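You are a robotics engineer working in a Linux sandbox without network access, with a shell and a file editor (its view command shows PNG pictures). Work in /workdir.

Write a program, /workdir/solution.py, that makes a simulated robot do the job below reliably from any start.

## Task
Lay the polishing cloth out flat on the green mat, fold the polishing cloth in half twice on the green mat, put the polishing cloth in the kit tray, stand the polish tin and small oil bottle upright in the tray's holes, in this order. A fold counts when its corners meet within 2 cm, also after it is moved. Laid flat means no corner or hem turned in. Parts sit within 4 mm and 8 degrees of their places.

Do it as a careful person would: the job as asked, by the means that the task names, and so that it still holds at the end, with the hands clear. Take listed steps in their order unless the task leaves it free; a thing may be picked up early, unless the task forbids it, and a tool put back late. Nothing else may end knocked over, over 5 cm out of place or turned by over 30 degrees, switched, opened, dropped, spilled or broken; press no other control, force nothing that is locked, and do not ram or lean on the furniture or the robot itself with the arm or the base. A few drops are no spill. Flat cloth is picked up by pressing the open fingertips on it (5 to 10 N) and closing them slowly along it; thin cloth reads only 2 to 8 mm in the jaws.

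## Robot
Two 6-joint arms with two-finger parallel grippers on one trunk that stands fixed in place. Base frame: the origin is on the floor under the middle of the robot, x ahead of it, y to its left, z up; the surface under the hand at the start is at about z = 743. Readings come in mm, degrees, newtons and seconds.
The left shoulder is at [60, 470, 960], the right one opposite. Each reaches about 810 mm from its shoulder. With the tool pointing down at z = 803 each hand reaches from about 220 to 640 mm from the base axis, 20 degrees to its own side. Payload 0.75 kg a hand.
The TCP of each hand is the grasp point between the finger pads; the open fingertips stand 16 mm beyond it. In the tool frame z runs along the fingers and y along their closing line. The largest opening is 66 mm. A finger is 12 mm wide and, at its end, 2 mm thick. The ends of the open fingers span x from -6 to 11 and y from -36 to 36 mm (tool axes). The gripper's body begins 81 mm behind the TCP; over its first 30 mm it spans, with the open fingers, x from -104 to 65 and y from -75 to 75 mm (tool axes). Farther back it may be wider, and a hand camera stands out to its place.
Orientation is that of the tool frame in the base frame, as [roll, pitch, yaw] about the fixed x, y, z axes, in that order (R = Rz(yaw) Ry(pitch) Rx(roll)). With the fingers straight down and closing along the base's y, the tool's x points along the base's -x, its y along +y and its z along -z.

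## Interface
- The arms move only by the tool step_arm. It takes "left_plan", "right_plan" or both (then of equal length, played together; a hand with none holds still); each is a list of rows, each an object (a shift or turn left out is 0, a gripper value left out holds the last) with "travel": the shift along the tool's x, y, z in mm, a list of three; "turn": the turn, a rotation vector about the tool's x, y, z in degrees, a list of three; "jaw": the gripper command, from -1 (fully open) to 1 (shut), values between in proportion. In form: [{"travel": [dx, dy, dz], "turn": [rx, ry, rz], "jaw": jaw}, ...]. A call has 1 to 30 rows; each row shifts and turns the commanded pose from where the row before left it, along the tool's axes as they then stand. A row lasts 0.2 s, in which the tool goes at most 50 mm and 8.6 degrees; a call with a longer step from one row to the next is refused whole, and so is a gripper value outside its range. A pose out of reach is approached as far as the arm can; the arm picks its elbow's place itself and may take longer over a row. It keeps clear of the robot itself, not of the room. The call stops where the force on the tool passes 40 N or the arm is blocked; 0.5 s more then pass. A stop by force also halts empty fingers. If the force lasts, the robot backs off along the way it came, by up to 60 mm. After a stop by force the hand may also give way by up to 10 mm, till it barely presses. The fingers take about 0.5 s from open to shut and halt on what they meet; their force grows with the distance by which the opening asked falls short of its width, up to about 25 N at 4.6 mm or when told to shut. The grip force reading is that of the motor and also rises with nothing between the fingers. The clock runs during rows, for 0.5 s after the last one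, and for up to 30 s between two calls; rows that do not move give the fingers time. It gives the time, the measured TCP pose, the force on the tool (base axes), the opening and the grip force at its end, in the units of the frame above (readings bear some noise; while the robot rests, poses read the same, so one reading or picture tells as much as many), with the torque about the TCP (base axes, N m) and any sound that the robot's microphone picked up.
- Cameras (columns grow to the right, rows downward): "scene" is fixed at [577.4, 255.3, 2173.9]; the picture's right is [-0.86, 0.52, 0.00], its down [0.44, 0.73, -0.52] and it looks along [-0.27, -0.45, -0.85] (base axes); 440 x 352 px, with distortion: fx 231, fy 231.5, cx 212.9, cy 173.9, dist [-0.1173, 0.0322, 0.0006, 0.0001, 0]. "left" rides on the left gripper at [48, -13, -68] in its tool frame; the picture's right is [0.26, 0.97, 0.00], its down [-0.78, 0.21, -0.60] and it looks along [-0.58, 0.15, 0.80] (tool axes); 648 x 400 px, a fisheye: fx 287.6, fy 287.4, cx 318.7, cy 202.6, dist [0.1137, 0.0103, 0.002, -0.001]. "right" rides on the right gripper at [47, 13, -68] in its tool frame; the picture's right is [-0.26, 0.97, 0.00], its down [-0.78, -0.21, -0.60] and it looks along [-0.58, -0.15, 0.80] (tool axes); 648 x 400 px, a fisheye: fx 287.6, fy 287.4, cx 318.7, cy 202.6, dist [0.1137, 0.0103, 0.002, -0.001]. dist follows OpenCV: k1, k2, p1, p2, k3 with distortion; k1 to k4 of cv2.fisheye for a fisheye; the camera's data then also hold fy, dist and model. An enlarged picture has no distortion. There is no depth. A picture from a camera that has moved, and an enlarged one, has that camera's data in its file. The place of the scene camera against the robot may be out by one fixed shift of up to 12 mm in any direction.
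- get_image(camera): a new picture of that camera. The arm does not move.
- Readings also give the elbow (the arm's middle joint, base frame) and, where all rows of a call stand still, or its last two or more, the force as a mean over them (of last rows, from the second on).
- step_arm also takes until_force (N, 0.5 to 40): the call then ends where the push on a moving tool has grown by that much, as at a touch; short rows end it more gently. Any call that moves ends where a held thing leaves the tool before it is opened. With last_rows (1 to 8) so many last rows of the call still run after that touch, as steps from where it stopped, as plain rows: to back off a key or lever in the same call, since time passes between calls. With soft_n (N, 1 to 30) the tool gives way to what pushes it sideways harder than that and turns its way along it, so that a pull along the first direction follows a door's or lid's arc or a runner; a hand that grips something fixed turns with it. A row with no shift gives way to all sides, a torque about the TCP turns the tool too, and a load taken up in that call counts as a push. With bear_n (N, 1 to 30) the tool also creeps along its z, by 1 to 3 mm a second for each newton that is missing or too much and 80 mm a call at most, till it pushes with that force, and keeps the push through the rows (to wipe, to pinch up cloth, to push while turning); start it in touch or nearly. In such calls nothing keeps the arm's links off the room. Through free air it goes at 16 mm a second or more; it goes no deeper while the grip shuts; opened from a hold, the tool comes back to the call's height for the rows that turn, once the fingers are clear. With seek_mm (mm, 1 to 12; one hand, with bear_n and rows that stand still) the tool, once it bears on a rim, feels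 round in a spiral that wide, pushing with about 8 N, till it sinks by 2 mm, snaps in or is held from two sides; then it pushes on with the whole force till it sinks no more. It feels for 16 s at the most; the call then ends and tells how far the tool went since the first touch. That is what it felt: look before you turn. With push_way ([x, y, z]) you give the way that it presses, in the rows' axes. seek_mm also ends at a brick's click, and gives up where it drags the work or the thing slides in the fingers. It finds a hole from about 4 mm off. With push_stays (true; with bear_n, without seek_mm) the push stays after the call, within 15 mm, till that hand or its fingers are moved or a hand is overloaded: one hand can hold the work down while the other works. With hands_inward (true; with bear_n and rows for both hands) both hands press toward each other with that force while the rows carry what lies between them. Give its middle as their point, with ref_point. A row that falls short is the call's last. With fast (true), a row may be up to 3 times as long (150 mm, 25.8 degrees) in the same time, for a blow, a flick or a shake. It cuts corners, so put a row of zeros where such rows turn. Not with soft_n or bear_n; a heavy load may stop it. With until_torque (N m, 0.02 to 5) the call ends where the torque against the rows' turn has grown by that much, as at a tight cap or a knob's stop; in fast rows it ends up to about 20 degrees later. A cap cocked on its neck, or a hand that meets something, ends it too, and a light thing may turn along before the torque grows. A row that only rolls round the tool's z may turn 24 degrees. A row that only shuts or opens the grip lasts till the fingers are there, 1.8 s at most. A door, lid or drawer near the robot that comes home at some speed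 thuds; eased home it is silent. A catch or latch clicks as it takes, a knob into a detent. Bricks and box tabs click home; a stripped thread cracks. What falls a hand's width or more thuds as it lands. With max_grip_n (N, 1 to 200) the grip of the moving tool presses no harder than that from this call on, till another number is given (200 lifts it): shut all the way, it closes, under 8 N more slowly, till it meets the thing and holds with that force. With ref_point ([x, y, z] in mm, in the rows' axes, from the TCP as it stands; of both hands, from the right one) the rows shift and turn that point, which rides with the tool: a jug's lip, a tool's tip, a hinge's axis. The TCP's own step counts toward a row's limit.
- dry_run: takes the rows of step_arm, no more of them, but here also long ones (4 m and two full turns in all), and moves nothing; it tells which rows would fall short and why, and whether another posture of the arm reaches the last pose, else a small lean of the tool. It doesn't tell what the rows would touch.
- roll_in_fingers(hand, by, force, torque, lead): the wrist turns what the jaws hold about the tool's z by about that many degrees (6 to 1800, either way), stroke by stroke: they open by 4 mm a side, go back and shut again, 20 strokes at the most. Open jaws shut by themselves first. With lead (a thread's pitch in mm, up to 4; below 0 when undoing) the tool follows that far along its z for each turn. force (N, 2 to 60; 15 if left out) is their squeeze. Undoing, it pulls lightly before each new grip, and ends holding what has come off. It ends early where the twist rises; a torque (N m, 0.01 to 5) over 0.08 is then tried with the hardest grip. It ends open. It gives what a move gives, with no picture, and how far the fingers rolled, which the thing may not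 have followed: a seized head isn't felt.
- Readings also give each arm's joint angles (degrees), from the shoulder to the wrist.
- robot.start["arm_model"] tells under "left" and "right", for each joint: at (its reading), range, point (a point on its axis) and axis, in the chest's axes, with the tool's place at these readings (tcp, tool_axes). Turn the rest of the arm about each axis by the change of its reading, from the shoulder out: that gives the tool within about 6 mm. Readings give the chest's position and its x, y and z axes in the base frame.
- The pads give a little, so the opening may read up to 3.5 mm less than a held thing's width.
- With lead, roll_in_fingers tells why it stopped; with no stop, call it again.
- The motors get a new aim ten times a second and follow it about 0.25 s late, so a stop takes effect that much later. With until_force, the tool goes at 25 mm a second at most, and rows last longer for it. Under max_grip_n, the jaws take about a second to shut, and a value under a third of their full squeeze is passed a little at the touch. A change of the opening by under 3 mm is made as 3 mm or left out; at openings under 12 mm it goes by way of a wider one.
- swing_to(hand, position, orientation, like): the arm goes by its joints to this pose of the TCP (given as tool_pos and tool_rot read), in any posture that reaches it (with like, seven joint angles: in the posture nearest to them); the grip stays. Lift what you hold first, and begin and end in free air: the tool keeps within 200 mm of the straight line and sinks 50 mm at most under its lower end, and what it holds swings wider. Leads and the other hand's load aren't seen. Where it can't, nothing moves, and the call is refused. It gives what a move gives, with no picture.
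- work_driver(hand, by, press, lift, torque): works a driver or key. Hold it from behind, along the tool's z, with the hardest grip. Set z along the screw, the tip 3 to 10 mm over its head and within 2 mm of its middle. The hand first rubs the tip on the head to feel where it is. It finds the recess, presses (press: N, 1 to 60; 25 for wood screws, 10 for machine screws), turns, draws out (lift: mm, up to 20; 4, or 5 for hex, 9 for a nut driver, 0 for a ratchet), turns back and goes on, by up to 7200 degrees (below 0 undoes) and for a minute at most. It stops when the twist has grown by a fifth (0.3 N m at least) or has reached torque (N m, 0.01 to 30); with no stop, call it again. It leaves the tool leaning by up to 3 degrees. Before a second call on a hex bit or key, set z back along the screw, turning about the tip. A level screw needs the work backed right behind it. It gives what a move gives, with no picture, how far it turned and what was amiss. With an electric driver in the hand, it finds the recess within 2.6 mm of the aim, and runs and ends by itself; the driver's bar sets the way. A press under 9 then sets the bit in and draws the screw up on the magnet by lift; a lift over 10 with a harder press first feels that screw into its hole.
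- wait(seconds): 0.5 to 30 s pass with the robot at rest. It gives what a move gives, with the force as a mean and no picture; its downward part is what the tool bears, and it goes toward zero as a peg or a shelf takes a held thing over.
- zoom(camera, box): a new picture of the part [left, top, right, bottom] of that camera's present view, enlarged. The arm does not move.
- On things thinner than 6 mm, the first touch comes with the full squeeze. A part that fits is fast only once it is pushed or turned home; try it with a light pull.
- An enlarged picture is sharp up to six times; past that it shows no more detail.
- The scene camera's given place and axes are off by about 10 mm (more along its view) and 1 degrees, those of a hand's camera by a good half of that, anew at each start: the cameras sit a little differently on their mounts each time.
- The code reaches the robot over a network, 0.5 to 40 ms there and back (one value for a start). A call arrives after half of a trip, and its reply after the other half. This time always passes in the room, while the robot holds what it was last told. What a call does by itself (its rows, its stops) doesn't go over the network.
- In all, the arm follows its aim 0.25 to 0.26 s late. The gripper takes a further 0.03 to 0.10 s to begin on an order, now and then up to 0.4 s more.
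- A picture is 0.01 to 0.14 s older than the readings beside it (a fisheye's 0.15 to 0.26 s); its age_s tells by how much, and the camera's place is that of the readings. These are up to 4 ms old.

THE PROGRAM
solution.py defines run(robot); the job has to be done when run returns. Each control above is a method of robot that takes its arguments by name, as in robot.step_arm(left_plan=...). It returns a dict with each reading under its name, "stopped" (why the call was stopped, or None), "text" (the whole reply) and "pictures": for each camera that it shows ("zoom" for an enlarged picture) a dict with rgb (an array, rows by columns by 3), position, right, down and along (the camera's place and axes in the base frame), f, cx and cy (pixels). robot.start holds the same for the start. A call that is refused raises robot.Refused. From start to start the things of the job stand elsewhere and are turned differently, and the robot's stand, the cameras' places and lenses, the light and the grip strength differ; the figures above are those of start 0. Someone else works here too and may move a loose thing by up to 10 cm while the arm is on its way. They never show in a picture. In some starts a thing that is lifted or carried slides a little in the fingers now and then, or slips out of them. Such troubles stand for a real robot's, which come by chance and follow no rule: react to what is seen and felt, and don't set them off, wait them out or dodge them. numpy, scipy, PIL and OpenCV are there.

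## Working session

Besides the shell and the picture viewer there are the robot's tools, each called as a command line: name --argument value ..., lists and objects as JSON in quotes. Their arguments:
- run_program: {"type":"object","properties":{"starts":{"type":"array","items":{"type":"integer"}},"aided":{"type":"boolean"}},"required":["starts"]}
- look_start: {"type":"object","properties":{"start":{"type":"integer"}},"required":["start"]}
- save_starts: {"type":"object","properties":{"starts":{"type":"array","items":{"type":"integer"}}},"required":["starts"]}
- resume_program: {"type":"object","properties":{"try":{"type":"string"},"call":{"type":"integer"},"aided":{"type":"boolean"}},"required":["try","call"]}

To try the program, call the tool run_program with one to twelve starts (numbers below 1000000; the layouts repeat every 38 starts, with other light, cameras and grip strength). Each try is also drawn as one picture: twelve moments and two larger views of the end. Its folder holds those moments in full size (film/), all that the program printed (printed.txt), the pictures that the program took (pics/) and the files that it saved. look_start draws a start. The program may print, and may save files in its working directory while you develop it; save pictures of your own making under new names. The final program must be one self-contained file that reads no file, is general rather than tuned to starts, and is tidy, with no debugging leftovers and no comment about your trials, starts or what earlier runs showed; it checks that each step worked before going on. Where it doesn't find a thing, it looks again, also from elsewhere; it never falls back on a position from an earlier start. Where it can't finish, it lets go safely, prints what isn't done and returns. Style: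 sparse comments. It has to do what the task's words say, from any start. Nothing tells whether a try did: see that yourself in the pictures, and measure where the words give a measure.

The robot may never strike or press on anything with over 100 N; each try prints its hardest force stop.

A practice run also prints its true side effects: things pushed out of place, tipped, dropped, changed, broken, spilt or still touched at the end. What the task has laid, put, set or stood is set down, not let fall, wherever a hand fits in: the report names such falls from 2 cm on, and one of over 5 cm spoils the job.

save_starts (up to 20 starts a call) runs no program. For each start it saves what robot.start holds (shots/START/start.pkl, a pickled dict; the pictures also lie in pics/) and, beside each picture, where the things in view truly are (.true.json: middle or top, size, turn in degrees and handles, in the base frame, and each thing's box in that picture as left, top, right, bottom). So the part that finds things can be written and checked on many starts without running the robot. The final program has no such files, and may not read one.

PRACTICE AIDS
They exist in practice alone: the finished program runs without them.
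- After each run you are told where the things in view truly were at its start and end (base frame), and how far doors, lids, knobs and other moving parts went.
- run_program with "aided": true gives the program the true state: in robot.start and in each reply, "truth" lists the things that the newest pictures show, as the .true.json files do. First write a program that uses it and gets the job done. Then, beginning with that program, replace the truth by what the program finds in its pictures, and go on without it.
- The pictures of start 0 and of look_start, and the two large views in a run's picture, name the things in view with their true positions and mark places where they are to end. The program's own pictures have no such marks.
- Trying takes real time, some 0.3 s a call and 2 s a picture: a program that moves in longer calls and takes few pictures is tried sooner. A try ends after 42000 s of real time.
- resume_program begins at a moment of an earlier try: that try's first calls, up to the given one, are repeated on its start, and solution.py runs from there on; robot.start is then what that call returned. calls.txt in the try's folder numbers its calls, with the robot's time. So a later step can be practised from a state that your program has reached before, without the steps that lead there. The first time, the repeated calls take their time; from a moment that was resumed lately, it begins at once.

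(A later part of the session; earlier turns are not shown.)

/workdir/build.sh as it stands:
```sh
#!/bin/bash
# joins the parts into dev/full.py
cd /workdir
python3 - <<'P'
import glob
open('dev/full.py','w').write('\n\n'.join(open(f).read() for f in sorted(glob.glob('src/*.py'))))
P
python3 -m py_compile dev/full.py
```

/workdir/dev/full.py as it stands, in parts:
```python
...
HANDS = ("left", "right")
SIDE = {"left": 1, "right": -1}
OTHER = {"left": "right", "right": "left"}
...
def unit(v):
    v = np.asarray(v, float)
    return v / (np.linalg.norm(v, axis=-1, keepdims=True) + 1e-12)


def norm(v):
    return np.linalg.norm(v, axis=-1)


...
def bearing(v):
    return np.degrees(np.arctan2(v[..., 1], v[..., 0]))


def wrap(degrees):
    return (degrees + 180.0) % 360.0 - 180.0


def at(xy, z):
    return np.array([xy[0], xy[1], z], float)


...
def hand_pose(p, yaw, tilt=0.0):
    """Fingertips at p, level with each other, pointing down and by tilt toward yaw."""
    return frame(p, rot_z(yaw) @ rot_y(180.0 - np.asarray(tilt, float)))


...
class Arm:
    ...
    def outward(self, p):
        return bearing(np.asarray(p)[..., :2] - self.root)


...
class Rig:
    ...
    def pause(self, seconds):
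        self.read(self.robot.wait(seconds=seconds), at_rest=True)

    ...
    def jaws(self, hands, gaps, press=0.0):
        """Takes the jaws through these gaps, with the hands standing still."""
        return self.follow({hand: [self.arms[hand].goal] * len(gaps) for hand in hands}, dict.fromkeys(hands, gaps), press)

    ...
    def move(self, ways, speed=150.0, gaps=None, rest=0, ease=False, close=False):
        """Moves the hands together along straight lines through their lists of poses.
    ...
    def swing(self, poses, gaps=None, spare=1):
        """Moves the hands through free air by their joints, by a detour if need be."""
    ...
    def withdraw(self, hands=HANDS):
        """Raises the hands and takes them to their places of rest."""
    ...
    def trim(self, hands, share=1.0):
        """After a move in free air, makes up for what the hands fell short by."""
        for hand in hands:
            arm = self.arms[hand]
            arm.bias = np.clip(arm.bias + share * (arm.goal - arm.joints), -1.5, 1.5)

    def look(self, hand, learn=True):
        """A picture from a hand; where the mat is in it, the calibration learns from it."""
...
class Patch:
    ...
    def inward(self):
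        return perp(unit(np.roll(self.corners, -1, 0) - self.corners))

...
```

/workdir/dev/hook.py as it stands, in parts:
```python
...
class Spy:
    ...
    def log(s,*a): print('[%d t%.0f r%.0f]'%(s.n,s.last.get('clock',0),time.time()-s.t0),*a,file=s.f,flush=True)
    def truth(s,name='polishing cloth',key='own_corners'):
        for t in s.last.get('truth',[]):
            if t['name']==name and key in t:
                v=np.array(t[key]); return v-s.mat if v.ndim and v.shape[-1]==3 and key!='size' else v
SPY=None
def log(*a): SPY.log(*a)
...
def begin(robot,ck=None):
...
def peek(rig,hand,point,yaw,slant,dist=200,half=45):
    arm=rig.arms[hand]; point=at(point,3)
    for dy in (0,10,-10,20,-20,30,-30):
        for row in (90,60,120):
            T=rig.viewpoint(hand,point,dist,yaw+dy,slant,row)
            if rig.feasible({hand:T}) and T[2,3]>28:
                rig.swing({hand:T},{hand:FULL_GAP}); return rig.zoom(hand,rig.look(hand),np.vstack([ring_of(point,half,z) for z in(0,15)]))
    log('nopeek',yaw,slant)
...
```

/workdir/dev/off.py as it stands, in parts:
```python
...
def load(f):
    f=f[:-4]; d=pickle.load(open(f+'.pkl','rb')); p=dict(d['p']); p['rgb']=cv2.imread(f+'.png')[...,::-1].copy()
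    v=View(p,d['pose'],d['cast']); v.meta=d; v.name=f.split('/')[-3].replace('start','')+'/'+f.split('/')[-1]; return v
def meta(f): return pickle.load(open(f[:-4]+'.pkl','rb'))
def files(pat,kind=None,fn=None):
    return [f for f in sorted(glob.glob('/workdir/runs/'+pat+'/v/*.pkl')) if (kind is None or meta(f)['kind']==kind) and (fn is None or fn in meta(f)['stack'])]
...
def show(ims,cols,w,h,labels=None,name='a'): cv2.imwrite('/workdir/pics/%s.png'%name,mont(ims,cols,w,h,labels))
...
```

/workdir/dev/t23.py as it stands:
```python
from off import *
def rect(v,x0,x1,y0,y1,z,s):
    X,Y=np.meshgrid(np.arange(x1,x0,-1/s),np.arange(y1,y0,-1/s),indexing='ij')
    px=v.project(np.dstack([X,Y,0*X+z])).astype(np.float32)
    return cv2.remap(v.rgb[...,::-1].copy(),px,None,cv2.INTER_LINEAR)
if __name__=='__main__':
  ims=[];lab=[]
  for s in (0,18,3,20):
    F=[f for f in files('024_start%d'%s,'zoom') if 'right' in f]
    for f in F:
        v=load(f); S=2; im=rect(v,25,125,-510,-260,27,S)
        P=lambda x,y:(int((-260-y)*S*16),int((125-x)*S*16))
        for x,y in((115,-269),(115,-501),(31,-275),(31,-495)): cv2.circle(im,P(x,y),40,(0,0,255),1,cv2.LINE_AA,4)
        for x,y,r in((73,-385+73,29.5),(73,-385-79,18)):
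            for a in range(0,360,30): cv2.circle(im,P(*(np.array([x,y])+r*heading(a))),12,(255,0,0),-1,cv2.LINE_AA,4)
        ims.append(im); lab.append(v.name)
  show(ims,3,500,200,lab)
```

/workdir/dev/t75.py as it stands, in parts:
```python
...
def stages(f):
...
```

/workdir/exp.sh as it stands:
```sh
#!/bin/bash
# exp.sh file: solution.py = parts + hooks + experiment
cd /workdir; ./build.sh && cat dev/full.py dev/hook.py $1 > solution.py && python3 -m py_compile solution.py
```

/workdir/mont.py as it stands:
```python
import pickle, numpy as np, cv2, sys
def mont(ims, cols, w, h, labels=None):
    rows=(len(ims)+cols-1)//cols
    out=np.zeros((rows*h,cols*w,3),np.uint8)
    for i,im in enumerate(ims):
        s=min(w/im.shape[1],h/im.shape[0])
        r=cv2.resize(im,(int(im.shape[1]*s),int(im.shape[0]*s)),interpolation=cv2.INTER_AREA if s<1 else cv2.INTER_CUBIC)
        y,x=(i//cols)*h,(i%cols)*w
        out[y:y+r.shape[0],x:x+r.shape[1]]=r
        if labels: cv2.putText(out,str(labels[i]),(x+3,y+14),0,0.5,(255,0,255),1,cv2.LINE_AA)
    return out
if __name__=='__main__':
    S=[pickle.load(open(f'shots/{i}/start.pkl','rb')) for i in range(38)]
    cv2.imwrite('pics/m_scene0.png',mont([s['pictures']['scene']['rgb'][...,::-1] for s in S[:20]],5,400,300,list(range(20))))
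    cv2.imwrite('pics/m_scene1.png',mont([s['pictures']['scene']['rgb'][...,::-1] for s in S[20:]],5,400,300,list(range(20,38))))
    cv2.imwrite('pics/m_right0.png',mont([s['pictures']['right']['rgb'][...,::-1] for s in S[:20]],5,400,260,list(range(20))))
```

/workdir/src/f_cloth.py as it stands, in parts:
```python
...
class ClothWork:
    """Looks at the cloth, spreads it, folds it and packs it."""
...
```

```bash
cd /workdir/dev && python3 sp.py '086*'; python3 t75.py '086*'
```

```text
11: <48 a0.28> p12[1.6 1.6] lay264/245 <86 a0.98 u2.2> p22[1.9 0.9] lay292/262 <112 a0.99 u0.4> p22[1.9 1.9] fold <138 MIS [10, 5]> p11[5.0 5.3] fold <167 MIS 29> p1[65.7 2.8] pack <206 MIS 30> p1[65.7 1.6] trail unpack <234 a0.30> p11[2.2 3.1] lay176/149 <299 a0.38> p11[2.5 1.9] lay196/198 <328 a0.44> p11[2.5 1.2] lay196/199 <354 a0.81> p22[1.6 1.6] lay296/272 <395 a0.98 u1.1> p22[1.9 1.6] layFAIL272/264 <435 a0.35> p1[65.7 1.6] trail <471 a0.32> p1[1.6 66.0] trail <507 a0.29> p22[1.6 1.6] lay204/394 <556 a0.47> p11[1.6 1.9] lay216/209 devmod.Failure: the polishing cloth could not be laid flat t876
13: <62 a0.23> p22[1.4 1.7] lay268/272 <113 a0.99 u0.5> p22[2.0 1.7] fold <177 MIS [15, 7]> p11[5.8 5.4] fold <205 MIS 24> p1[66.0 3.4] pack <244 MIS 22> p1[66.0 1.7] trail unpack <305 a0.25> p21[2.0 2.0] lay192/227 <359 a0.53> p11[1.7 1.4] lay236/240 <397 a0.99 u2.2> p12[1.7 1.0] lay260/266 <432 a0.98 u2.0> p21[1.4 1.7] lay296/284 <457 a0.99 u0.8> p22[1.7 2.0] fold <481 MIS [10, 14]> <487 MIS [10, 14]> p22[2.0 1.7] lay276/268 <511 a0.99 u1.6> p22[1.7 1.7] lay296/263 <537 a0.99 u1.6> p12[1.7 1.4] lay268/251 <563 a1.00 u1.1> p22[1.4 1.7] fold <587 MIS [8, 22]> p11[4.8 5.1] fold <616 MIS 23> <632 MIS 23> p22[2.0 1.4] lay136/109 <671 a0.52> p12[1.4 1.7] INF694 apart 31 m5 r43 m5 r-16 INF694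 apart 27 m4 r29 m21 r-28 STOP696  the arm would meet the robot's body; short by 3.0 <708 a0.52> p22[1.7 1.4] lay268/269 <750 a0.98 u0.7> p22[1.7 1.0] fold <787 MIS [3, 17]> p11[5.4 5.1] fold <820 MIS 41> p1[66.0 3.1] pack <859 MIS 22> seatedFAIL insert seated seatedFAIL insert seated t1422
17: <44 a0.27> p22[1.1 1.7] lay280/262 <69 a0.98 u1.0> p22[1.9 1.7] fold <117 MIS [24, 23]> p11[4.6 6.8] fold <146 MIS 30> p1[65.9 7.2] pack <177 MIS 27> p1[65.9 1.7] trail unpack <227 a0.40> p11[2.1 29.1] layFAIL208/131 <288 a0.41> p11[2.1 1.7] lay252/222 <314 a0.73> p11[1.7 1.3] lay152/135 <341 a0.68> p21[1.7 1.5] lay160/150 <369 a0.67> p1[2.1 65.9] trail <390 a0.30> p12[1.7 1.7] lay132/202 <448 a0.66> p11[1.3 1.7] lay268/259 <489 a0.94 u1.2> p22[1.9 1.7] fold <539 MIS [9, 27]> <545 MIS [9, 27]> p21[1.5 1.5] lay268/267 <568 a0.99 u0.9> p22[1.7 1.7] fold <614 MIS [18, 21]> foldFAIL <620 MIS [18, 21]> p11[2.3 1.7] lay288/299 <645 a0.99 u1.1> p22[0.9 2.1] lay296/282 <685 a1.00 u0.6> p22[1.7 1.7] fold <709 MIS [2, 20]> p11[5.5 6.3] fold <740 MIS 24> p1[65.5 3.0] pack <771 MIS 23> seatedFAIL insert seated seatedFAIL insert seated t1326
18: <62 a0.29> p21[1.6 1.8] lay304/346 <103 a0.70> STOP116  the arm would meet the other arm; short by 13.0 m p11[1.6 1.6] lay148/151 <155 a0.57> p11[1.6 1.8] lay196/202 <194 a0.78> p21[1.6 2.1] lay276/260 <219 a0.98 u2.8> p22[1.6 1.8] lay272/282 <248 a0.99 u2.1> p22[1.3 1.6] lay276/269 <270 a1.00 u2.0> p22[1.8 1.8] lay276/283 <306 a1.01 u1.9> p22[1.6 1.6] lay276/277 <341 a1.01 u2.0> p22[1.6 1.6] lay272/275 devmod.Failure: the polishing cloth could not be laid flat t564
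22: <66 a0.24> p11[1.5 1.7] lay160/159 <107 a0.67> p22[1.7 1.9] lay268/271 <157 a0.99 u0.8> p22[1.9 1.7] fold <198 MIS [24, 18]> p11[5.7 4.6] fold <227 MIS 38> p1[65.9 2.5] pack <262 MIS 39> p1[65.9 1.9] trail unpack <290 a0.34> p11[29.0 2.1] layFAIL280/247 <353 a0.34> p11[1.9 1.9] lay184/188 <382 a0.86> p21[1.7 1.9] lay256/259 <410 a0.99 u2.4> p21[1.7 1.7] lay256/249 <436 a0.99 u2.6> p21[1.7 1.7] lay248/237 <462 a0.95> p21[1.7 1.7] lay248/249 <500 a0.98 u3.0> p21[1.7 1.7] lay248/239 <537 a0.96> p22[1.7 1.7] lay268/273 <587 a0.98 u2.4> p12[1.7 1.7] lay264/257 devmod.Failure: the polishing cloth could not be laid flat t962
25: <48 a0.25> p21[1.9 1.9] lay136/159 <78 a0.66> p22[1.9 1.5] lay208/224 <104 a0.99 u1.4> p22[2.2 1.9] lay292/271 <138 a0.99 u1.4> p12[1.9 1.9] lay240/263 <173 a0.99 u1.4> p12[1.9 1.9] lay240/259 <200 a1.00 u1.7> p22[1.9 1.9] lay268/272 <238 a1.00 u1.4> p12[1.9 1.9] lay248/261 <261 a1.00 u1.5> p12[1.9 1.9] lay248/255 <297 a1.00 u1.4> p12[1.9 1.1] lay244/252 devmod.Failure: the polishing cloth could not be laid flat t512
26: <48 a0.27> p21[1.6 1.6] lay276/262 <73 a0.98 u0.7> p22[1.8 1.8] fold <124 MIS [9, 17]> p11[5.0 4.8] fold <152 MIS 28> p1[66.0 7.8] pack <182 MIS 36> p1[66.0 1.5] trail unpack <214 a0.30> p12[2.0 3.9] lay160/182 <244 a0.58> p11[1.6 1.3] lay156/190 <272 a0.69> p12[1.6 1.9] lay192/200 <312 a0.71> p22[1.3 1.8] lay212/225 <339 a0.84> p11[1.8 1.5] lay220/240 <366 a0.85> p11[1.6 1.6] lay212/210 <390 a1.00 u0.5> p22[1.8 1.6] fold <428 MIS [11, 9]> <434 MIS [11, 9]> p11[2.1 2.1] lay288/294 <496 a0.99 u1.0> p22[1.6 1.6] fold <520 MIS [24, 32]> p11[5.3 4.2] fold <548 MIS 45> <564 MIS 45> p22[2.5 1.8] lay276/241 <616 a0.68> p22[2.0 1.8] lay256/259 <650 a0.98 u0.8> p22[2.2 1.2] fold <713 MIS [25, 13]> p11[5.5 5.6] fold <743 MIS 36> p1[66.0 2.8]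 pack <773 MIS 25> seatedFAIL seatedFAIL insert seated seatedFAIL insert seated t1363
3: <48 a0.21> p11[1.5 1.8] lay260/289 <73 a0.98 u0.5> p22[1.8 1.3] fold <99 MIS [18, 11]> p11[5.1 5.1] fold <127 MIS 20> p1[66.0 3.3] pack <159 MIS 24> p1[66.0 29.0] trail unpack <223 a0.25> devmod.Failure: the polishing cloth is out of reach t319
32: <62 a0.26> p12[2.4 1.6] lay288/268 <110 a0.98 u0.6> p22[1.6 2.0] fold <138 MIS [3, 25]> p11[6.4 5.6] fold <169 MIS 33> p1[66.0 3.2] pack <200 MIS 26> p1[66.0 1.6] trail unpack <261 a0.26> p21[1.6 1.2] lay320/277 <303 a0.68> p21[1.6 1.6] lay320/371 <344 a0.69> p21[1.2 2.0] lay244/243 <392 a1.00 u0.6> p22[1.6 2.0] fold <416 MIS [8, 8]> <422 MIS [8, 8]> p22[2.4 2.4] lay288/266 <469 a0.99 u0.8> p22[1.6 1.6] fold <516 MIS [14, 7]> p11[5.2 4.4] fold <545 MIS 18> <561 MIS 18> p21[1.6 2.4] lay140/127 <620 a0.54> p21[1.2 1.6] lay172/186 <649 a0.81> p22[1.6 1.6] lay256/262 <686 a0.99 u0.6> p22[1.6 1.6] fold <735 MIS [10, 12]> p11[5.2 2.8] fold <762 MIS 28> p1[66.0 2.8] pack <797 MIS 24> seatedFAIL insert seated seatedFAIL insert seated t1348
37: <62 a0.25> p21[1.5 1.1] lay216/228 <102 a0.94> p21[1.5 1.5] lay272/280 <155 a1.00 u0.5> p22[1.9 2.1] fold <205 MIS [22, 22]> p11[5.5 5.3] fold <238 MIS 79> p1[65.7 3.0] pack <269 MIS 65> p1[65.7 2.1] trail unpack <301 a0.22> p11[2.5 2.9] lay300/305 <332 a0.69> p22[1.1 1.5] lay272/279 <359 a0.98 u2.6> p12[1.5 1.5] lay284/278 <386 a0.98 u2.4> p22[1.5 1.5] lay284/278 <413 a1.00 u1.0> p22[1.5 1.5] fold <439 MIS [16, 15]> <445 MIS [16, 15]> p11[1.7 2.3] lay272/290 <508 a0.99 u0.8> p22[1.5 1.5] fold <543 MIS [21, 20]> p11[4.9 4.9] fold <572 MIS 25> <588 MIS 25> p22[1.9 1.7] layFAIL272/222 <618 a0.34> p11[1.5 0.9] layFAIL284/250 <656 a0.46> p11[1.5 1.5] lay168/180 <686 a0.84> p22[1.5 1.5] lay212/201 <714 a0.85> p21[1.7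 1.5] lay180/203 <745 a0.95> p21[1.3 1.3] lay272/277 <783 a0.99 u0.9> p22[1.5 1.7] fold <807 MIS [9, 5]> p11[6.1 5.3] fold <834 MIS 15> p1[65.9 2.9] pack <869 MIS 17> seatedFAIL seatedFAIL insert seated seatedFAIL insert seated t1532
4: <66 a0.26> p11[1.5 1.6] lay136/135 <104 a0.54> p22[1.4 5.3] lay232/215 <144 a0.74> p12[1.6 1.6] lay224/207 <182 a0.76> p12[1.8 1.5] lay160/141 <219 a0.64> p22[1.6 1.6] lay224/251 <256 a1.00 u2.1> p21[1.8 1.6] lay272/256 <280 a1.00 u2.0> p21[1.6 1.6] lay260/257 <305 a1.00 u1.6> p11[1.6 1.8] lay260/264 <334 a0.99 u2.3> p21[1.6 1.8] lay272/264 devmod.Failure: the polishing cloth could not be laid flat t537
9: <48 a0.24> p11[1.8 1.8] lay152/163 <88 a0.70> p22[1.8 1.6] lay272/275 <123 a1.01 u1.1> p22[1.6 1.3] lay296/270 <159 a1.01 u0.9> p22[1.8 1.8] fold <196 MIS [10, 10]> p11[5.2 5.5] fold <223 MIS 47> p1[66.0 3.1] pack <258 MIS 28> p1[66.0 1.8] trail unpack <291 a0.31> p21[29.1 2.1] layFAIL236/178 <354 a0.31> p22[1.8 1.6] lay172/144 <393 a0.63> p21[1.6 1.6] lay200/235 <422 a0.96 u2.2> p12[1.8 1.8] lay268/271 <460 a1.00 u1.4> p12[1.3 1.8] lay268/270 <487 a1.00 u0.6> p22[1.6 1.6] fold <522 MIS [4, 19]> <528 MIS [4, 19]> p22[1.8 29.1] layFAIL288/267 <596 a0.50> p12[1.3 1.8] lay196/179 <633 a0.51> p11[1.6 29.1] layFAIL204/203 <694 a0.51> p12[1.3 1.6] lay264/293 <722 a0.98 u0.8> p22[4.4 1.8] fold <750 MIS [7, 16]> p11[5.2 6.5] fold <777 MIS 20> <793 MIS 20> p12[2.1 1.8] lay132/119 <821 a0.54> p22[1.6 1.6] lay268/278 <857 a0.99 u0.8> p22[1.6 1.8] fold <881 MIS [7, 13]> p11[5.2 4.9] fold <914 MIS 33> p1[65.8 3.4] pack <949 MIS 40> seatedFAIL seatedFAIL insert seated seatedFAIL insert seated t1609
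086_start11 112 flat hems 316 314 diag -16 z   8   7   1  11
   strip   138  -2   2  -2   2 |  -5   5  -1   1 |   3   1   1   2 MIS 11
   packet  189  -6  10  10 -13 |  -3  -5  -4  13 |   3   5   9   1 MIS 30
   packed  206  -3   9  10 -15 |  -4  -4  -4  11 |   6   8  13   3 MIS 31
086_start13 113 flat hems 320 320 diag -18 z   2   7  12   2
   strip   177  -2   2   4  -4 |  -2   2   2  -2 |  11   5   6  19 MIS 16
   packet  227  -8   3   5   0 |   2   4  -2  -5 |   1   1  10  23 MIS 24
   packed  244  -6  -1   5   2 |   1   3  -1  -3 |   3   4  11  24 MIS 23
086_start13 457 flat hems 315 320 diag 5 z   3   1   3   1
   strip   481  -1   1   3  -3 |  -3   3   1  -1 |   9   1   3  16 MIS 15
086_start13 563 flat hems 319 313 diag -13 z   5   8   1   1
   strip   587  -3   3  -2   2 |   2  -2   5  -5 |   5   2   1  21 MIS 23
   packet  626  -9   9  -1   0 |   2  -2   2  -2 |   1   1   1  22 MIS 23
086_start13 750 flat hems 320 320 diag -4 z   1   3   9   1
   strip   787  -5   5   0   0 |   1  -1   0   0 |  15   1   4   7 MIS 17
   packet  842 -22  -2  13  10 |  -8   6   2  -2 |   1   3  21  22 MIS 42
   packed  859  -7   8   6  -8 |   8   0  -7   0 |   3   6  13  13 MIS 22
086_start17 69 flat hems 319 317 diag 26 z   2   8   1   1
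   strip   117  -8   8   4  -4 |   3  -3   4  -4 |  25   7   1  21 MIS 25
   packet  160  -2   8   7 -13 |   4  -8   2   0 |   3   5   5  26 MIS 31
   packed  177  -4   8   8 -11 |   3  -6   1   2 |   5   6   6  24 MIS 27
086_start17 489 flat hems 322 284 diag -34 z   1  15  16   1
   strip   539   2  -2 -13  13 |  -4   4   3  -3 |   7   6  11  13 MIS 28
086_start17 568 flat hems 307 325 diag 16 z   1   9   6   1
   strip   614  -6   6   3  -3 |   5  -5   9  -9 |  14   5   5  13 MIS 21
086_start17 685 flat hems 316 322 diag 4 z  11   5  13   1
   strip   709   0   0   5  -5 |  -1   1   7  -7 |   4   2   2  12 MIS 21
   packet  754  -9   5   7  -4 |   9   1   2 -12 |   4   3   6  15 MIS 24
   packed  771  -6   6  10 -10 |   7   1   2  -9 |   6   5   7  16 MIS 24
086_start22 157 flat hems 320 314 diag 21 z   1  16   2   1
   strip   198   2  -2  11 -11 |  -6   6  -1   1 |  24  10   2  12 MIS 24
   packet  245  -2   5  16 -19 |   5  -3  -6   4 |   3   4   6  17 MIS 38
   packed  262   5   7  13 -24 |   3  -2  -5   5 |   4   8  10  18 MIS 39
086_start26 73 flat hems 319 320 diag -27 z   2   1   8   1
   strip   124  -5   5  -2   2 |  -1   1  -2   2 |  15   1   8  16 MIS 17
   packet  166  -6  15  -5  -3 |  -3 -10   4   9 |   1   2   9  14 MIS 29
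   packed  182   0  20 -10 -11 |  -2  -8   2   7 |   4   4  13  16 MIS 36
086_start26 390 flat hems 321 313 diag 11 z   6   9  11   5
   strip   428   1  -1   1  -1 |   5  -5   3  -3 |   8   8   2  12 MIS 12
086_start26 496 flat hems 314 316 diag -11 z   1   1   1   1
   strip   520  -3   3  -5   5 | -15  15  11 -11 |  13   1   1   5 MIS 32
   packet  558 -10   2   2   6 | -24  20  17 -13 |   1   1  10  12 MIS 46
086_start26 650 flat hems 318 303 diag 18 z   2   2   3   9
   strip   713   3  -3   0   0 |  -2   2   2  -2 |  27   2   4  16 MIS 26
   packet  757 -16  -2  10   6 |  10  -8   2  -5 |   1  11  17  26 MIS 37
   packed  773  -3   1   8  -6 |  11  -7   2  -5 |   6  13  19  25 MIS 25
086_start3 73 flat hems 319 315 diag 16 z   2   6   1   1
   strip    99  -2   2   1  -1 |   5  -5   2  -2 |  18   4   1  12 MIS 18
   packet  141  -6   4   7  -6 |   6 -10  -1   4 |   5   2   1  14 MIS 21
   packed  159  -1   7   4 -10 |   6  -8   0   3 |   6   3   4  16 MIS 24
086_start32 110 flat hems 320 311 diag -28 z   1   1  19   4
   strip   138  -7   7   2  -2 |  -5   5  -1   1 |  20   1  10  11 MIS 26
   packet  183 -20  11   8   2 |  -7   6  -4   5 |   1   3  17  19 MIS 34
   packed  200  -8   9   3  -4 |   8  -1 -10   3 |   3   9  19  16 MIS 26
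086_start32 392 flat hems 310 323 diag -26 z  18   6   4   1
   strip   416  -4   4  -1   1 |  -2   2   2  -2 |   8   8   1   8 MIS 9
086_start32 469 flat hems 323 310 diag 6 z   1   1   8   6
   strip   516  -2   2  -2   2 |  -2   2   3  -3 |  14   1   8   8 MIS 14
   packet  555  -6   0   4   2 |   1   2  -3  -1 |   1   7  15  16 MIS 18
086_start32 686 flat hems 323 312 diag -12 z   6   7   1   5
   strip   735   3  -3   3  -3 |  -4   4  -2   2 |   7   7   1  11 MIS 12
   packet  780 -12   4  10  -4 |   7  -3 -11   6 |   3   1   1  11 MIS 28
   packed  797  -8   5   9  -5 |   4  -2 -10   8 |   5   3   3  12 MIS 25
086_start37 155 flat hems 323 314 diag 18 z   1   1   6   2
   strip   205  -2   2   6  -6 |   8  -8  -7   7 |  16   1   2  14 MIS 23
   packet  252 -31  -3  25   9 |  17  -9 -39  31 |   1   9   1   7 MIS 79
   packed  269   9  -5  19 -24 |   6 -15 -21  29 |   8  12  14  13 MIS 66
086_start37 413 flat hems 308 315 diag -16 z  11   2  11   8
   strip   439  -6   6  -7   7 |  -2   2   3  -3 |  13   1  11   7 MIS 17
086_start37 508 flat hems 322 321 diag 10 z   1   1   1   1
   strip   543   3  -3   7  -7 |  -9   9   6  -6 |  10   1   2  11 MIS 22
   packet  582  -8   2  14  -8 |   3   6   1 -11 |   2   4   5  14 MIS 26
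086_start37 783 flat hems 312 309 diag 20 z   4  10   1  13
   strip   807   3  -3   2  -2 |   1  -1   2  -2 |  14   7   1   3 MIS 9
   packet  852  -1   0   8  -6 |  -1  -7   3   6 |   1   1   6   8 MIS 16
   packed  869   0   0   8  -8 |   1  -8   2   6 |   3   3   8  10 MIS 18
086_start9 159 flat hems 315 322 diag -24 z   8   4   2   2
   strip   196  -4   4   1  -1 |  -1   1   2  -2 |   9   2   2  12 MIS 11
   packet  241 -30  10  16   4 |  -1  -1  -7   9 |   1   1   2  10 MIS 47
   packed  258 -14   6  12  -4 |   4  -1  -7   5 |   7   4   6  14 MIS 28
086_start9 487 flat hems 319 318 diag -6 z   6   2   7   1
   strip   522  -7   7   0   0 |  -6   6   1  -1 |   9   1   7  10 MIS 20
086_start9 722 flat hems 319 301 diag 31 z   1  10   4   8
   strip   750   6  -6   2  -2 |   2  -2   1  -1 |  15   5   4  10 MIS 16
   packet  787  -4  -5   9   1 |   5  -9   2   2 |   1   4  13  20 MIS 20
086_start9 857 flat hems 305 320 diag 16 z   3   6   7   6
   strip   881  -2   2   4  -4 |   0   0   5  -5 |  10   4   5   5 MIS 13
   packet  932  -9   5   3   1 |  12   2   5 -19 |   1   1  10   9 MIS 34
   packed  949   4   9   4 -18 |  15   2   1 -18 |   3   3  13  10 MIS 40
```

```bash
cd /workdir/dev && for r in 25 18 4 22; do grep -h ' patch ' ../runs/086_start$r/log.txt | tail -6 | sed -e 's/ r[0-9]*\]//' -e 's/\. / /g' -e 's/, /,/g' -e 's/  */ /g'; echo; done; python3 t43.py '086_start25,086_start18' 'lay_out' 185 185 1.05 5
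```

```text
[138 t207 patch u1.38 [325 326 323 322.] b [ 3 15 4 7.] r11 s11 a0.99 [99 96 99 95.] [[93,122,1],[-224,93,16],[-217,-219,4],[85,-185,20]] 0.98
[173 t260 patch u1.37 [326 325 323 324.] b [ 4 15 3 6.] r11 s11 a0.99 [98 96 99 96.] [[107,111,1],[-212,97,13],[-214,-221,1],[89,-197,19]] 0.99
[200 t313 patch u1.66 [328 325 326 327.] b [ 3 18 3 9.] r13 s17 a1.00 [98 96 99 96.] [[114,121,1],[-204,114,14],[-212,-206,4],[91,-186,20]] 0.99
[238 t371 patch u1.37 [326 326 326 322.] b [ 1 15 3 3.] r11 s11 a1.00 [ 98 97 100 100.] [[110,111,1],[-214,101,8],[-212,-220,6],[90,-198,20]] 0.99
[261 t416 patch u1.50 [329 326 325 325.] b [ 2 17 2 4.] r12 s12 a1.00 [ 98 97 100 100.] [[114,113,1],[-209,109,9],[-214,-214,4],[91,-195,20]] 1.0
[297 t471 patch u1.42 [329 326 324 324.] b [ 2 16 3 5.] r11 s12 a1.00 [ 99 97 100 99.] [[111,121,1],[-210,110,10],[-212,-213,3],[93,-188,19]] 1.0

[194 t279 patch u3.98 [275 333 270 293.] b [20 18 3 29.] r22 s13 a0.78 [84 97 84 83.] [[-179,-93,1],[-174,132,4],[60,178,1],[42,-126,1]] 0.77
[219 t319 patch u2.81 [321 326 322 325.] b [10 6 31 3.] r22 s8 a0.98 [100 91 91 100.] [[83,-131,11],[77,148,33],[-214,212,1],[-221,-99,11]] 0.96
[248 t363 patch u2.14 [321 327 323 327.] b [10 7 24 3.] r17 s8 a0.99 [100 95 93 100.] [[89,-129,11],[93,165,35],[-209,212,5],[-222,-106,11]] 0.97
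[270 t402 patch u1.98 [326 327 323 324.] b [ 1 2 22 0.] r15 s9 a1.00 [100 95 99 100.] [[98,-125,10],[97,172,34],[-207,205,8],[-222,-113,10]] 0.98
[306 t458 patch u1.88 [326 324 327 328.] b [ 1 1 21 1.] r14 s9 a1.01 [100 95 99 100.] [[107,-118,11],[94,179,34],[-217,201,3],[-212,-122,12]] 0.99
[341 t513 patch u1.97 [327 325 328 327.] b [ 1 1 22 1.] r15 s10 a1.01 [100 95 99 100.] [[106,-113,11],[93,183,34],[-218,206,2],[-214,-117,11]] 0.97

[182 t256 patch u7.87 [333 216 312 299.] b [ 4 4 6 25.] r23 s51 a0.76 [100 93 88 95.] [[-165,159,2],[103,72,25],[115,-125,2],[-212,-141,10]] 0.75
[219 t312 patch u10.66 [273 341 346 177.] b [ 4 6 89 2.] r52 s99 a0.64 [100 42 23 94.] [[37,96,1],[-112,50,3],[-223,-97,1],[25,-94,3]] 0.63
[256 t371 patch u2.07 [328 324 327 326.] b [23 8 1 2.] r20 s7 a1.00 [ 87 100 100 95.] [[106,-178,1],[112,139,11],[-208,152,3],[-202,-129,2]] 0.98
[280 t413 patch u2.05 [328 325 327 324.] b [23 8 2 3.] r16 s7 a1.00 [ 92 100 100 97.] [[112,-174,1],[110,144,11],[-211,146,3],[-205,-145,2]] 0.98
[305 t455 patch u1.61 [325 325 328 325.] b [18 7 1 3.] r13 s6 a1.00 [ 93 100 100 99.] [[97,-187,1],[104,131,11],[-217,144,1],[-217,-151,1]] 0.98
[334 t502 patch u2.32 [329 322 324 326.] b [26 7 3 3.] r19 s7 a0.99 [ 91 100 100 95.] [[111,-182,1],[106,136,11],[-214,137,3],[-194,-146,2]] 0.99

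[410 t613 patch u2.40 [322 324 327 325.] b [26 4 7 3.] r19 s7 a0.99 [ 93 92 100 92.] [[192,-182,1],[189,131,9],[-130,144,3],[-86,-153,1]] 0.98
[436 t660 patch u2.63 [324 324 323 325.] b [29 5 8 0.] r21 s7 a0.99 [ 91 99 100 91.] [[194,-178,1],[183,136,9],[-136,143,1],[-87,-150,1]] 0.98
[462 t706 patch u3.38 [319 326 325 315.] b [37 5 7 4.] r33 s8 a0.95 [ 82 100 100 91.] [[191,-190,2],[188,125,9],[-131,132,3],[-89,-115,2]] 0.95
[500 t767 patch u2.95 [327 325 320 320.] b [32 5 7 3.] r23 s7 a0.98 [ 90 88 100 92.] [[196,-183,2],[195,132,9],[-123,144,5],[-83,-128,3]] 0.96
[537 t831 patch u4.47 [321 326 326 315.] b [49 5 7 5.] r38 s13 a0.96 [ 79 95 100 91.] [[192,-184,2],[187,130,9],[-129,138,11],[-80,-124,16]] 0.94
[587 t911 patch u2.37 [325 322 326 324.] b [ 4 26 3 12.] r19 s9 a0.98 [ 92 90 98 100.] [[193,160,2],[-121,149,3],[-125,-167,2],[171,-121,2]] 0.97

16
```

View /workdir/pics/a.png

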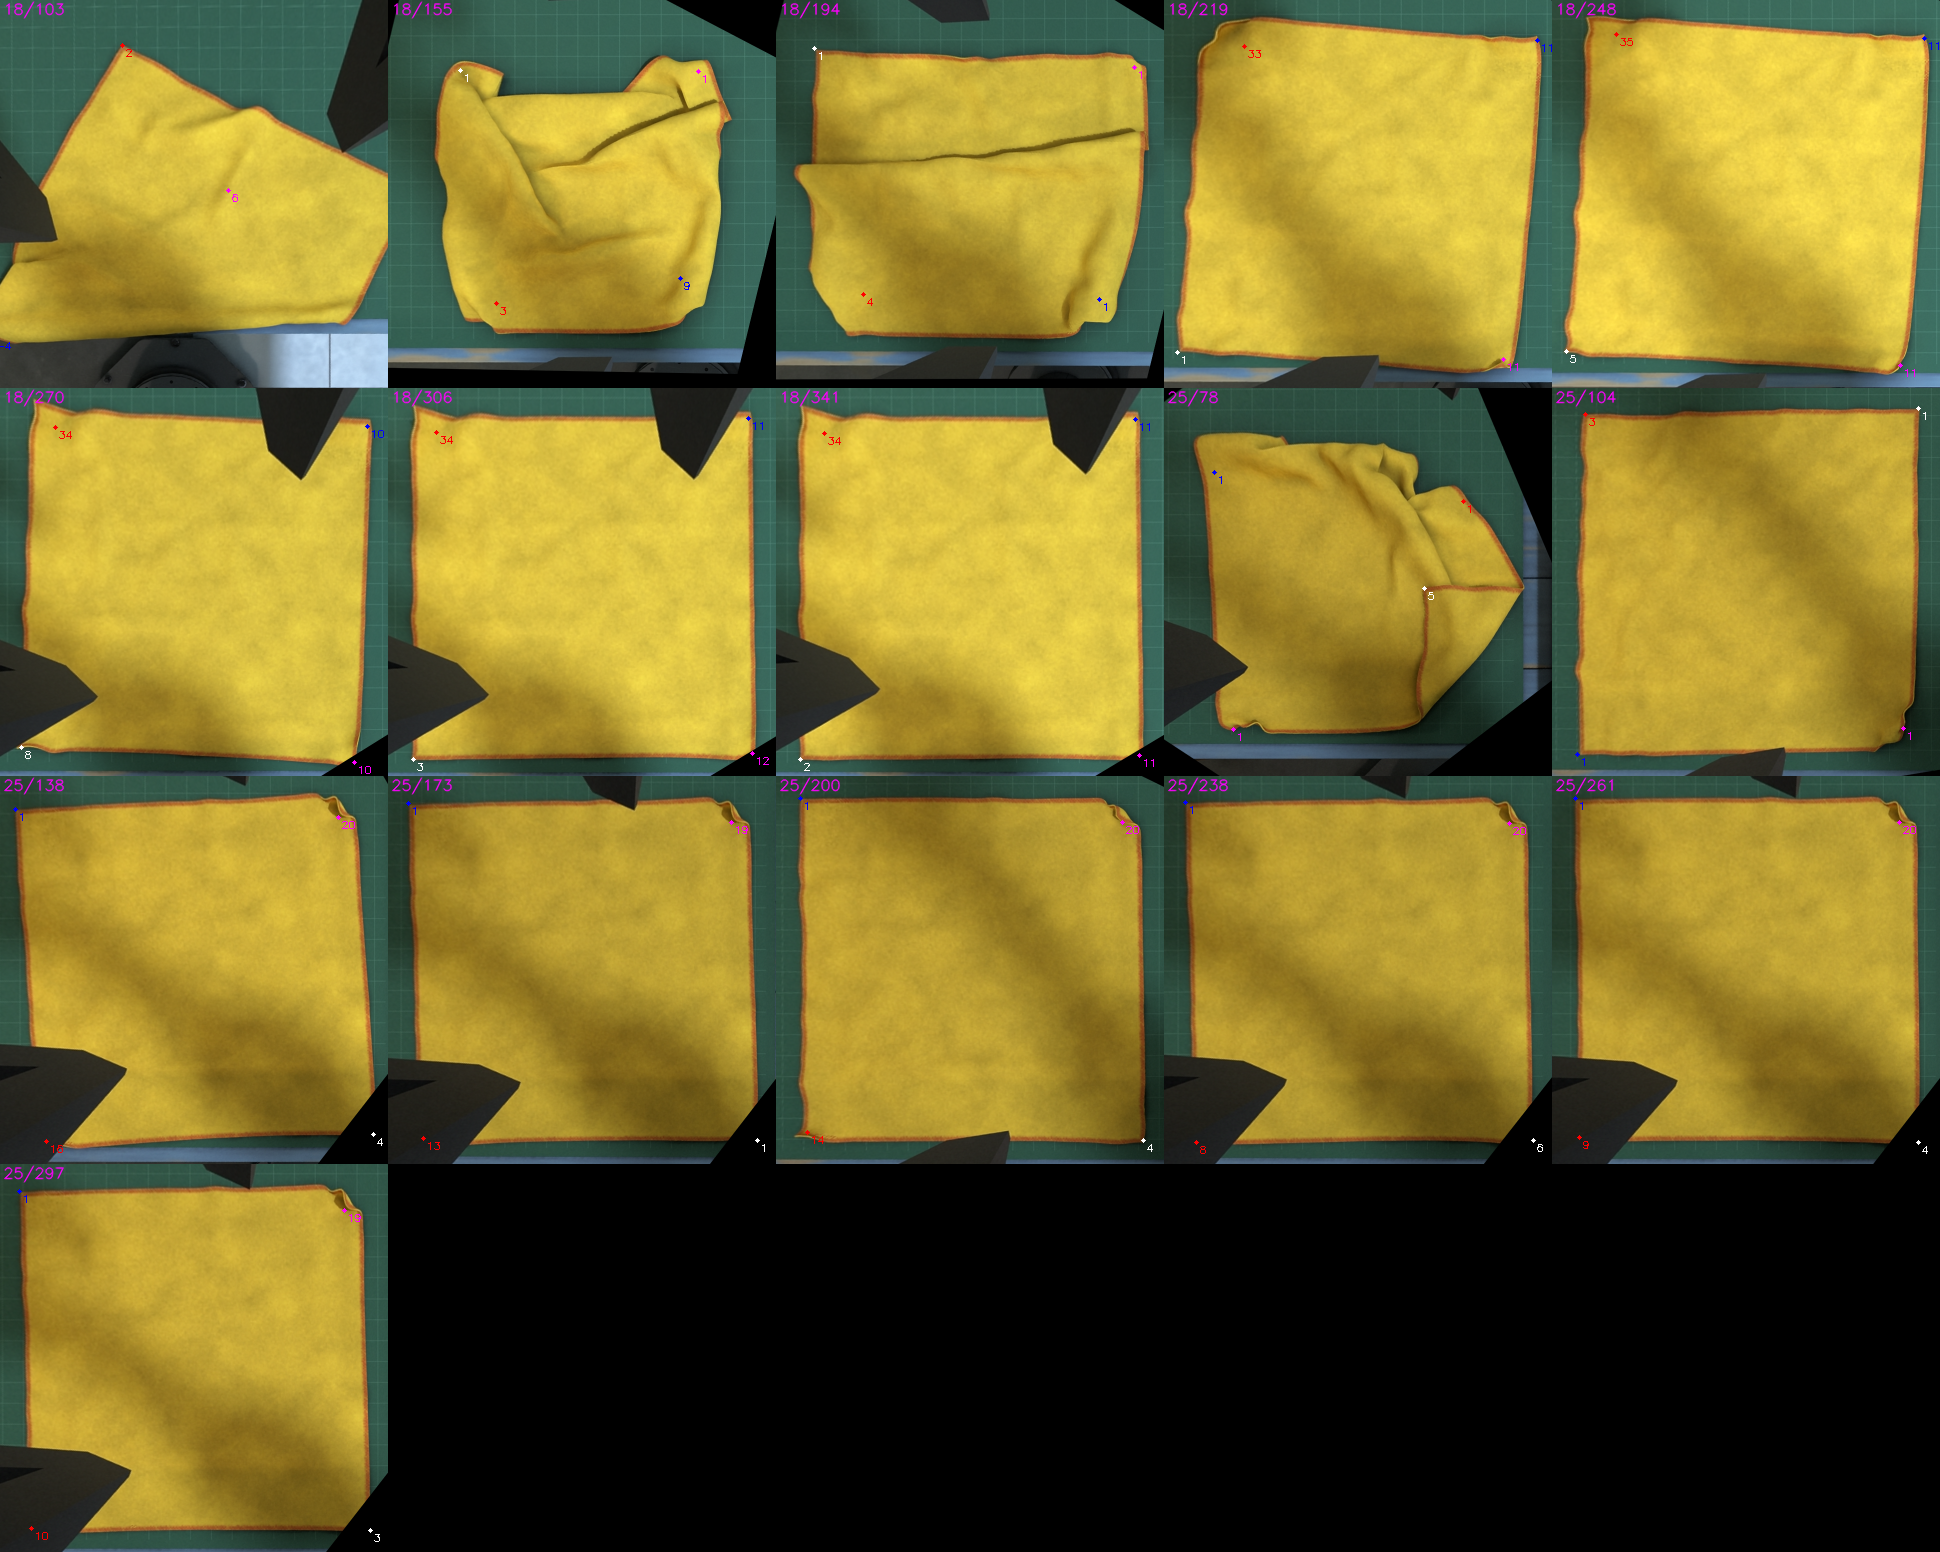

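```bash
cd /workdir/dev && cat > e25.py <<'E'
@guarded
def run(robot):
    global SNAP
    SNAP=False
    rig=begin(robot,'086_start17/ck_117.pkl'); P=SPY.extra['P']; W=ClothWork(rig); m=W.side
    rig.withdraw()
    def tr(tag,h):
        rig.look(h,False); log('TEST',tag,SPY.truth().round().astype(int).tolist())
    for h in HANDS:
        arm=rig.arms[h]; k=np.argmax(P.corners@[-1,SIDE[h]]); c=P.corners[k]; d=unit(P.inward[k]+P.inward[k-1]); yaw=arm.outward(c)
        rig.withdraw([OTHER[h]]); peek(rig,h,c+10*d,yaw,50,190)
        C=SPY.truth(); i=np.argmax(C[:,2]-norm(C[:,:2]-c)/5); log('TEST','before',i,C.round().astype(int).tolist())
        y=bearing(d); y=y if abs(wrap(y-yaw))<100 else y+180
        rig.swing({h:hand_pose(at(c+45*d,70),y)},{h:0}); rig.look(h)
        if h=='left':
            for z in (5,2):
                rig.move({h:hand_pose(at(c+55*d,20),y)},70,close=True); rig.trim([h])
                rig.move({h:[hand_pose(at(c+s*d,zz),y) for s,zz in((55,z),(-15,z),(-15,45),(30,45))]},40,close=True); tr('wipe%d'%z,h)
        else:
            for s,t in ((14,0),(8,0),(6,5),(20,5)):
                p=SPY.truth()[i,:2]+s*d
                rig.move({h:hand_pose(at(p+12*d,25),y)},70,close=True); rig.trim([h])
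                rig.move({h:hand_pose(at(p,1),y)},30,close=True); rig.jaws([h],[0]*3,7)
                if t: rig.pause(t)
                tr('down',h); rig.move({h:hand_pose(at(p,45),y)},50,close=True); tr('press%d/%d'%(s,t),h)
        rig.withdraw([h]); peek(rig,h,c+10*d,yaw,50,190)
E
cd .. && ./exp.sh dev/e25.py
```

```text
(no output)
```

resume_program --try "086_start17" --call 117 --aided true

```text
start 17: the program ran to its end; ended at 267 s after 68 calls; force stops 0; side effects: none; picture: runs/087_start17/film.png
truly, at the start (base frame, mm): polishing cloth middle [359.0, 29.0, 757.0], its own corners [[271.0, 90.0, 744.0], [368.0, 48.0, 744.0], [486.0, -24.0, 744.0], [282.0, -4.0, 744.0]], 27% lying open; green mat top [393.0, 81.0, 743.0], turned -90.0 degrees; kit tray top [314.0, -304.0, 745.0], turned -90.0 degrees; polish tin middle [233.0, 395.0, 754.0], turned 146.0 degrees; small oil bottle middle [429.0, 389.0, 777.0], turned -173.0 degrees; kit tray middle [353.0, -304.0, 755.0], turned -90.0 degrees
truly, at the end (base frame, mm): polishing cloth middle [366.0, 61.0, 745.0], its own corners [[269.0, 207.0, 756.0], [300.0, -106.0, 750.0], [298.0, -107.0, 744.0], [281.0, 216.0, 747.0]], 50% lying open; green mat top [393.0, 81.0, 743.0], turned -90.0 degrees; kit tray top [314.0, -304.0, 745.0], turned -90.0 degrees; polish tin middle [233.0, 395.0, 754.0], turned 146.0 degrees; small oil bottle middle [429.0, 389.0, 777.0], turned -173.0 degrees; kit tray middle [353.0, -304.0, 755.0], turned -90.0 degrees
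```

```bash
cd /workdir/dev && grep -h -E 'TEST|Error|Failure' ../runs/087*/log.txt; cat > t77.py <<'E'
from off import *
F=sum([files(p,'zoom',sys.argv[2] if len(sys.argv)>2 else 'peek') for p in sys.argv[1].split(',')],[]); V=[load(f) for f in F][eval(sys.argv[4]) if len(sys.argv)>4 else slice(None)]
show([v.rgb[...,::-1] for v in V],int(sys.argv[3]) if len(sys.argv)>3 else 4,380,280,[v.name for v in V])
E
python3 t77.py '087*'
```

```text
[122 t174 r7] TEST before 0 [[-77, 87, 25], [-82, -202, 21], [-91, -210, 1], [-71, 103, 7]]
[129 t186 r20] TEST wipe5 [[-87, 95, 15], [-82, -202, 21], [-91, -210, 1], [-75, 104, 4]]
[133 t193 r32] TEST wipe2 [[-124, 127, 13], [-85, -177, 21], [-93, -186, 1], [-112, 135, 4]]
[144 t212 r47] TEST before 1 [[-124, 127, 13], [-85, -177, 21], [-93, -186, 1], [-112, 135, 4]]
[152 t222 r62] TEST down [[-124, 127, 13], [-90, -184, 7], [-92, -187, 1], [-112, 135, 4]]
[155 t225 r66] TEST press14/0 [[-124, 127, 13], [-91, -186, 7], [-93, -187, 1], [-112, 135, 4]]
[160 t230 r78] TEST down [[-124, 127, 13], [-91, -186, 1], [-93, -188, 0], [-112, 135, 4]]
[163 t233 r83] TEST press8/0 [[-124, 127, 13], [-91, -186, 7], [-94, -188, 1], [-112, 135, 4]]
[168 t242 r109] TEST down [[-124, 127, 13], [-93, -187, 1], [-94, -188, 0], [-112, 135, 4]]
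[171 t244 r113] TEST press6/5 [[-124, 127, 13], [-92, -187, 7], [-95, -188, 1], [-112, 135, 4]]
[176 t254 r135] TEST down [[-124, 127, 13], [-93, -187, 5], [-95, -189, 1], [-112, 135, 4]]
[179 t257 r140] TEST press20/5 [[-124, 126, 13], [-93, -187, 7], [-95, -188, 1], [-112, 135, 4]]
```

View /workdir/pics/a.png

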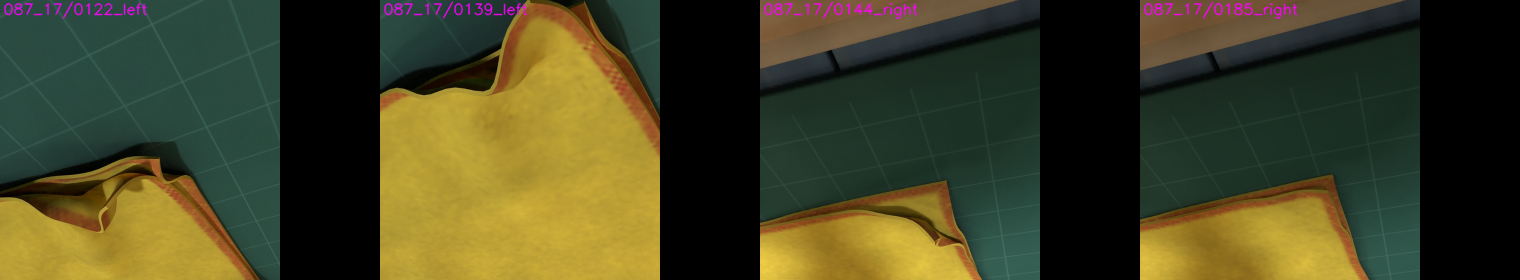

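```bash
cd /workdir/dev && python3 t43.py '086*' 'CHECKPOINT strip' 120 120 1.3 6 >/dev/null; cat > t78.py <<'E'
# packets: the survey and the side peek
from off import *
from t75 import stages
ims=[];lab=[]
for f in sorted(glob.glob('/workdir/runs/%s/log.txt'%sys.argv[1])):
    run=f.split('/')[-2]; F=files(run,'zoom')
    for k,n,C in stages(f):
        if k!='packet': continue
        G=[g for g in F if int(os.path.basename(g)[:4])<=int(n)]
        s=[g for g in G if 'survey' in meta(g)['stack']][-2:]; p=[g for g in G if 'peek' in meta(g)['stack']][-1:]
        s=[g for g in s if meta(g)['hand']==meta(p[0])['hand']]
        for g in s+p: v=load(g); ims.append(v.rgb[...,::-1]); lab.append(run[9:]+'/'+n)
show(ims,6,320,260,lab); print(len(ims))
E
python3 t78.py '086*'
```

```text
40
```

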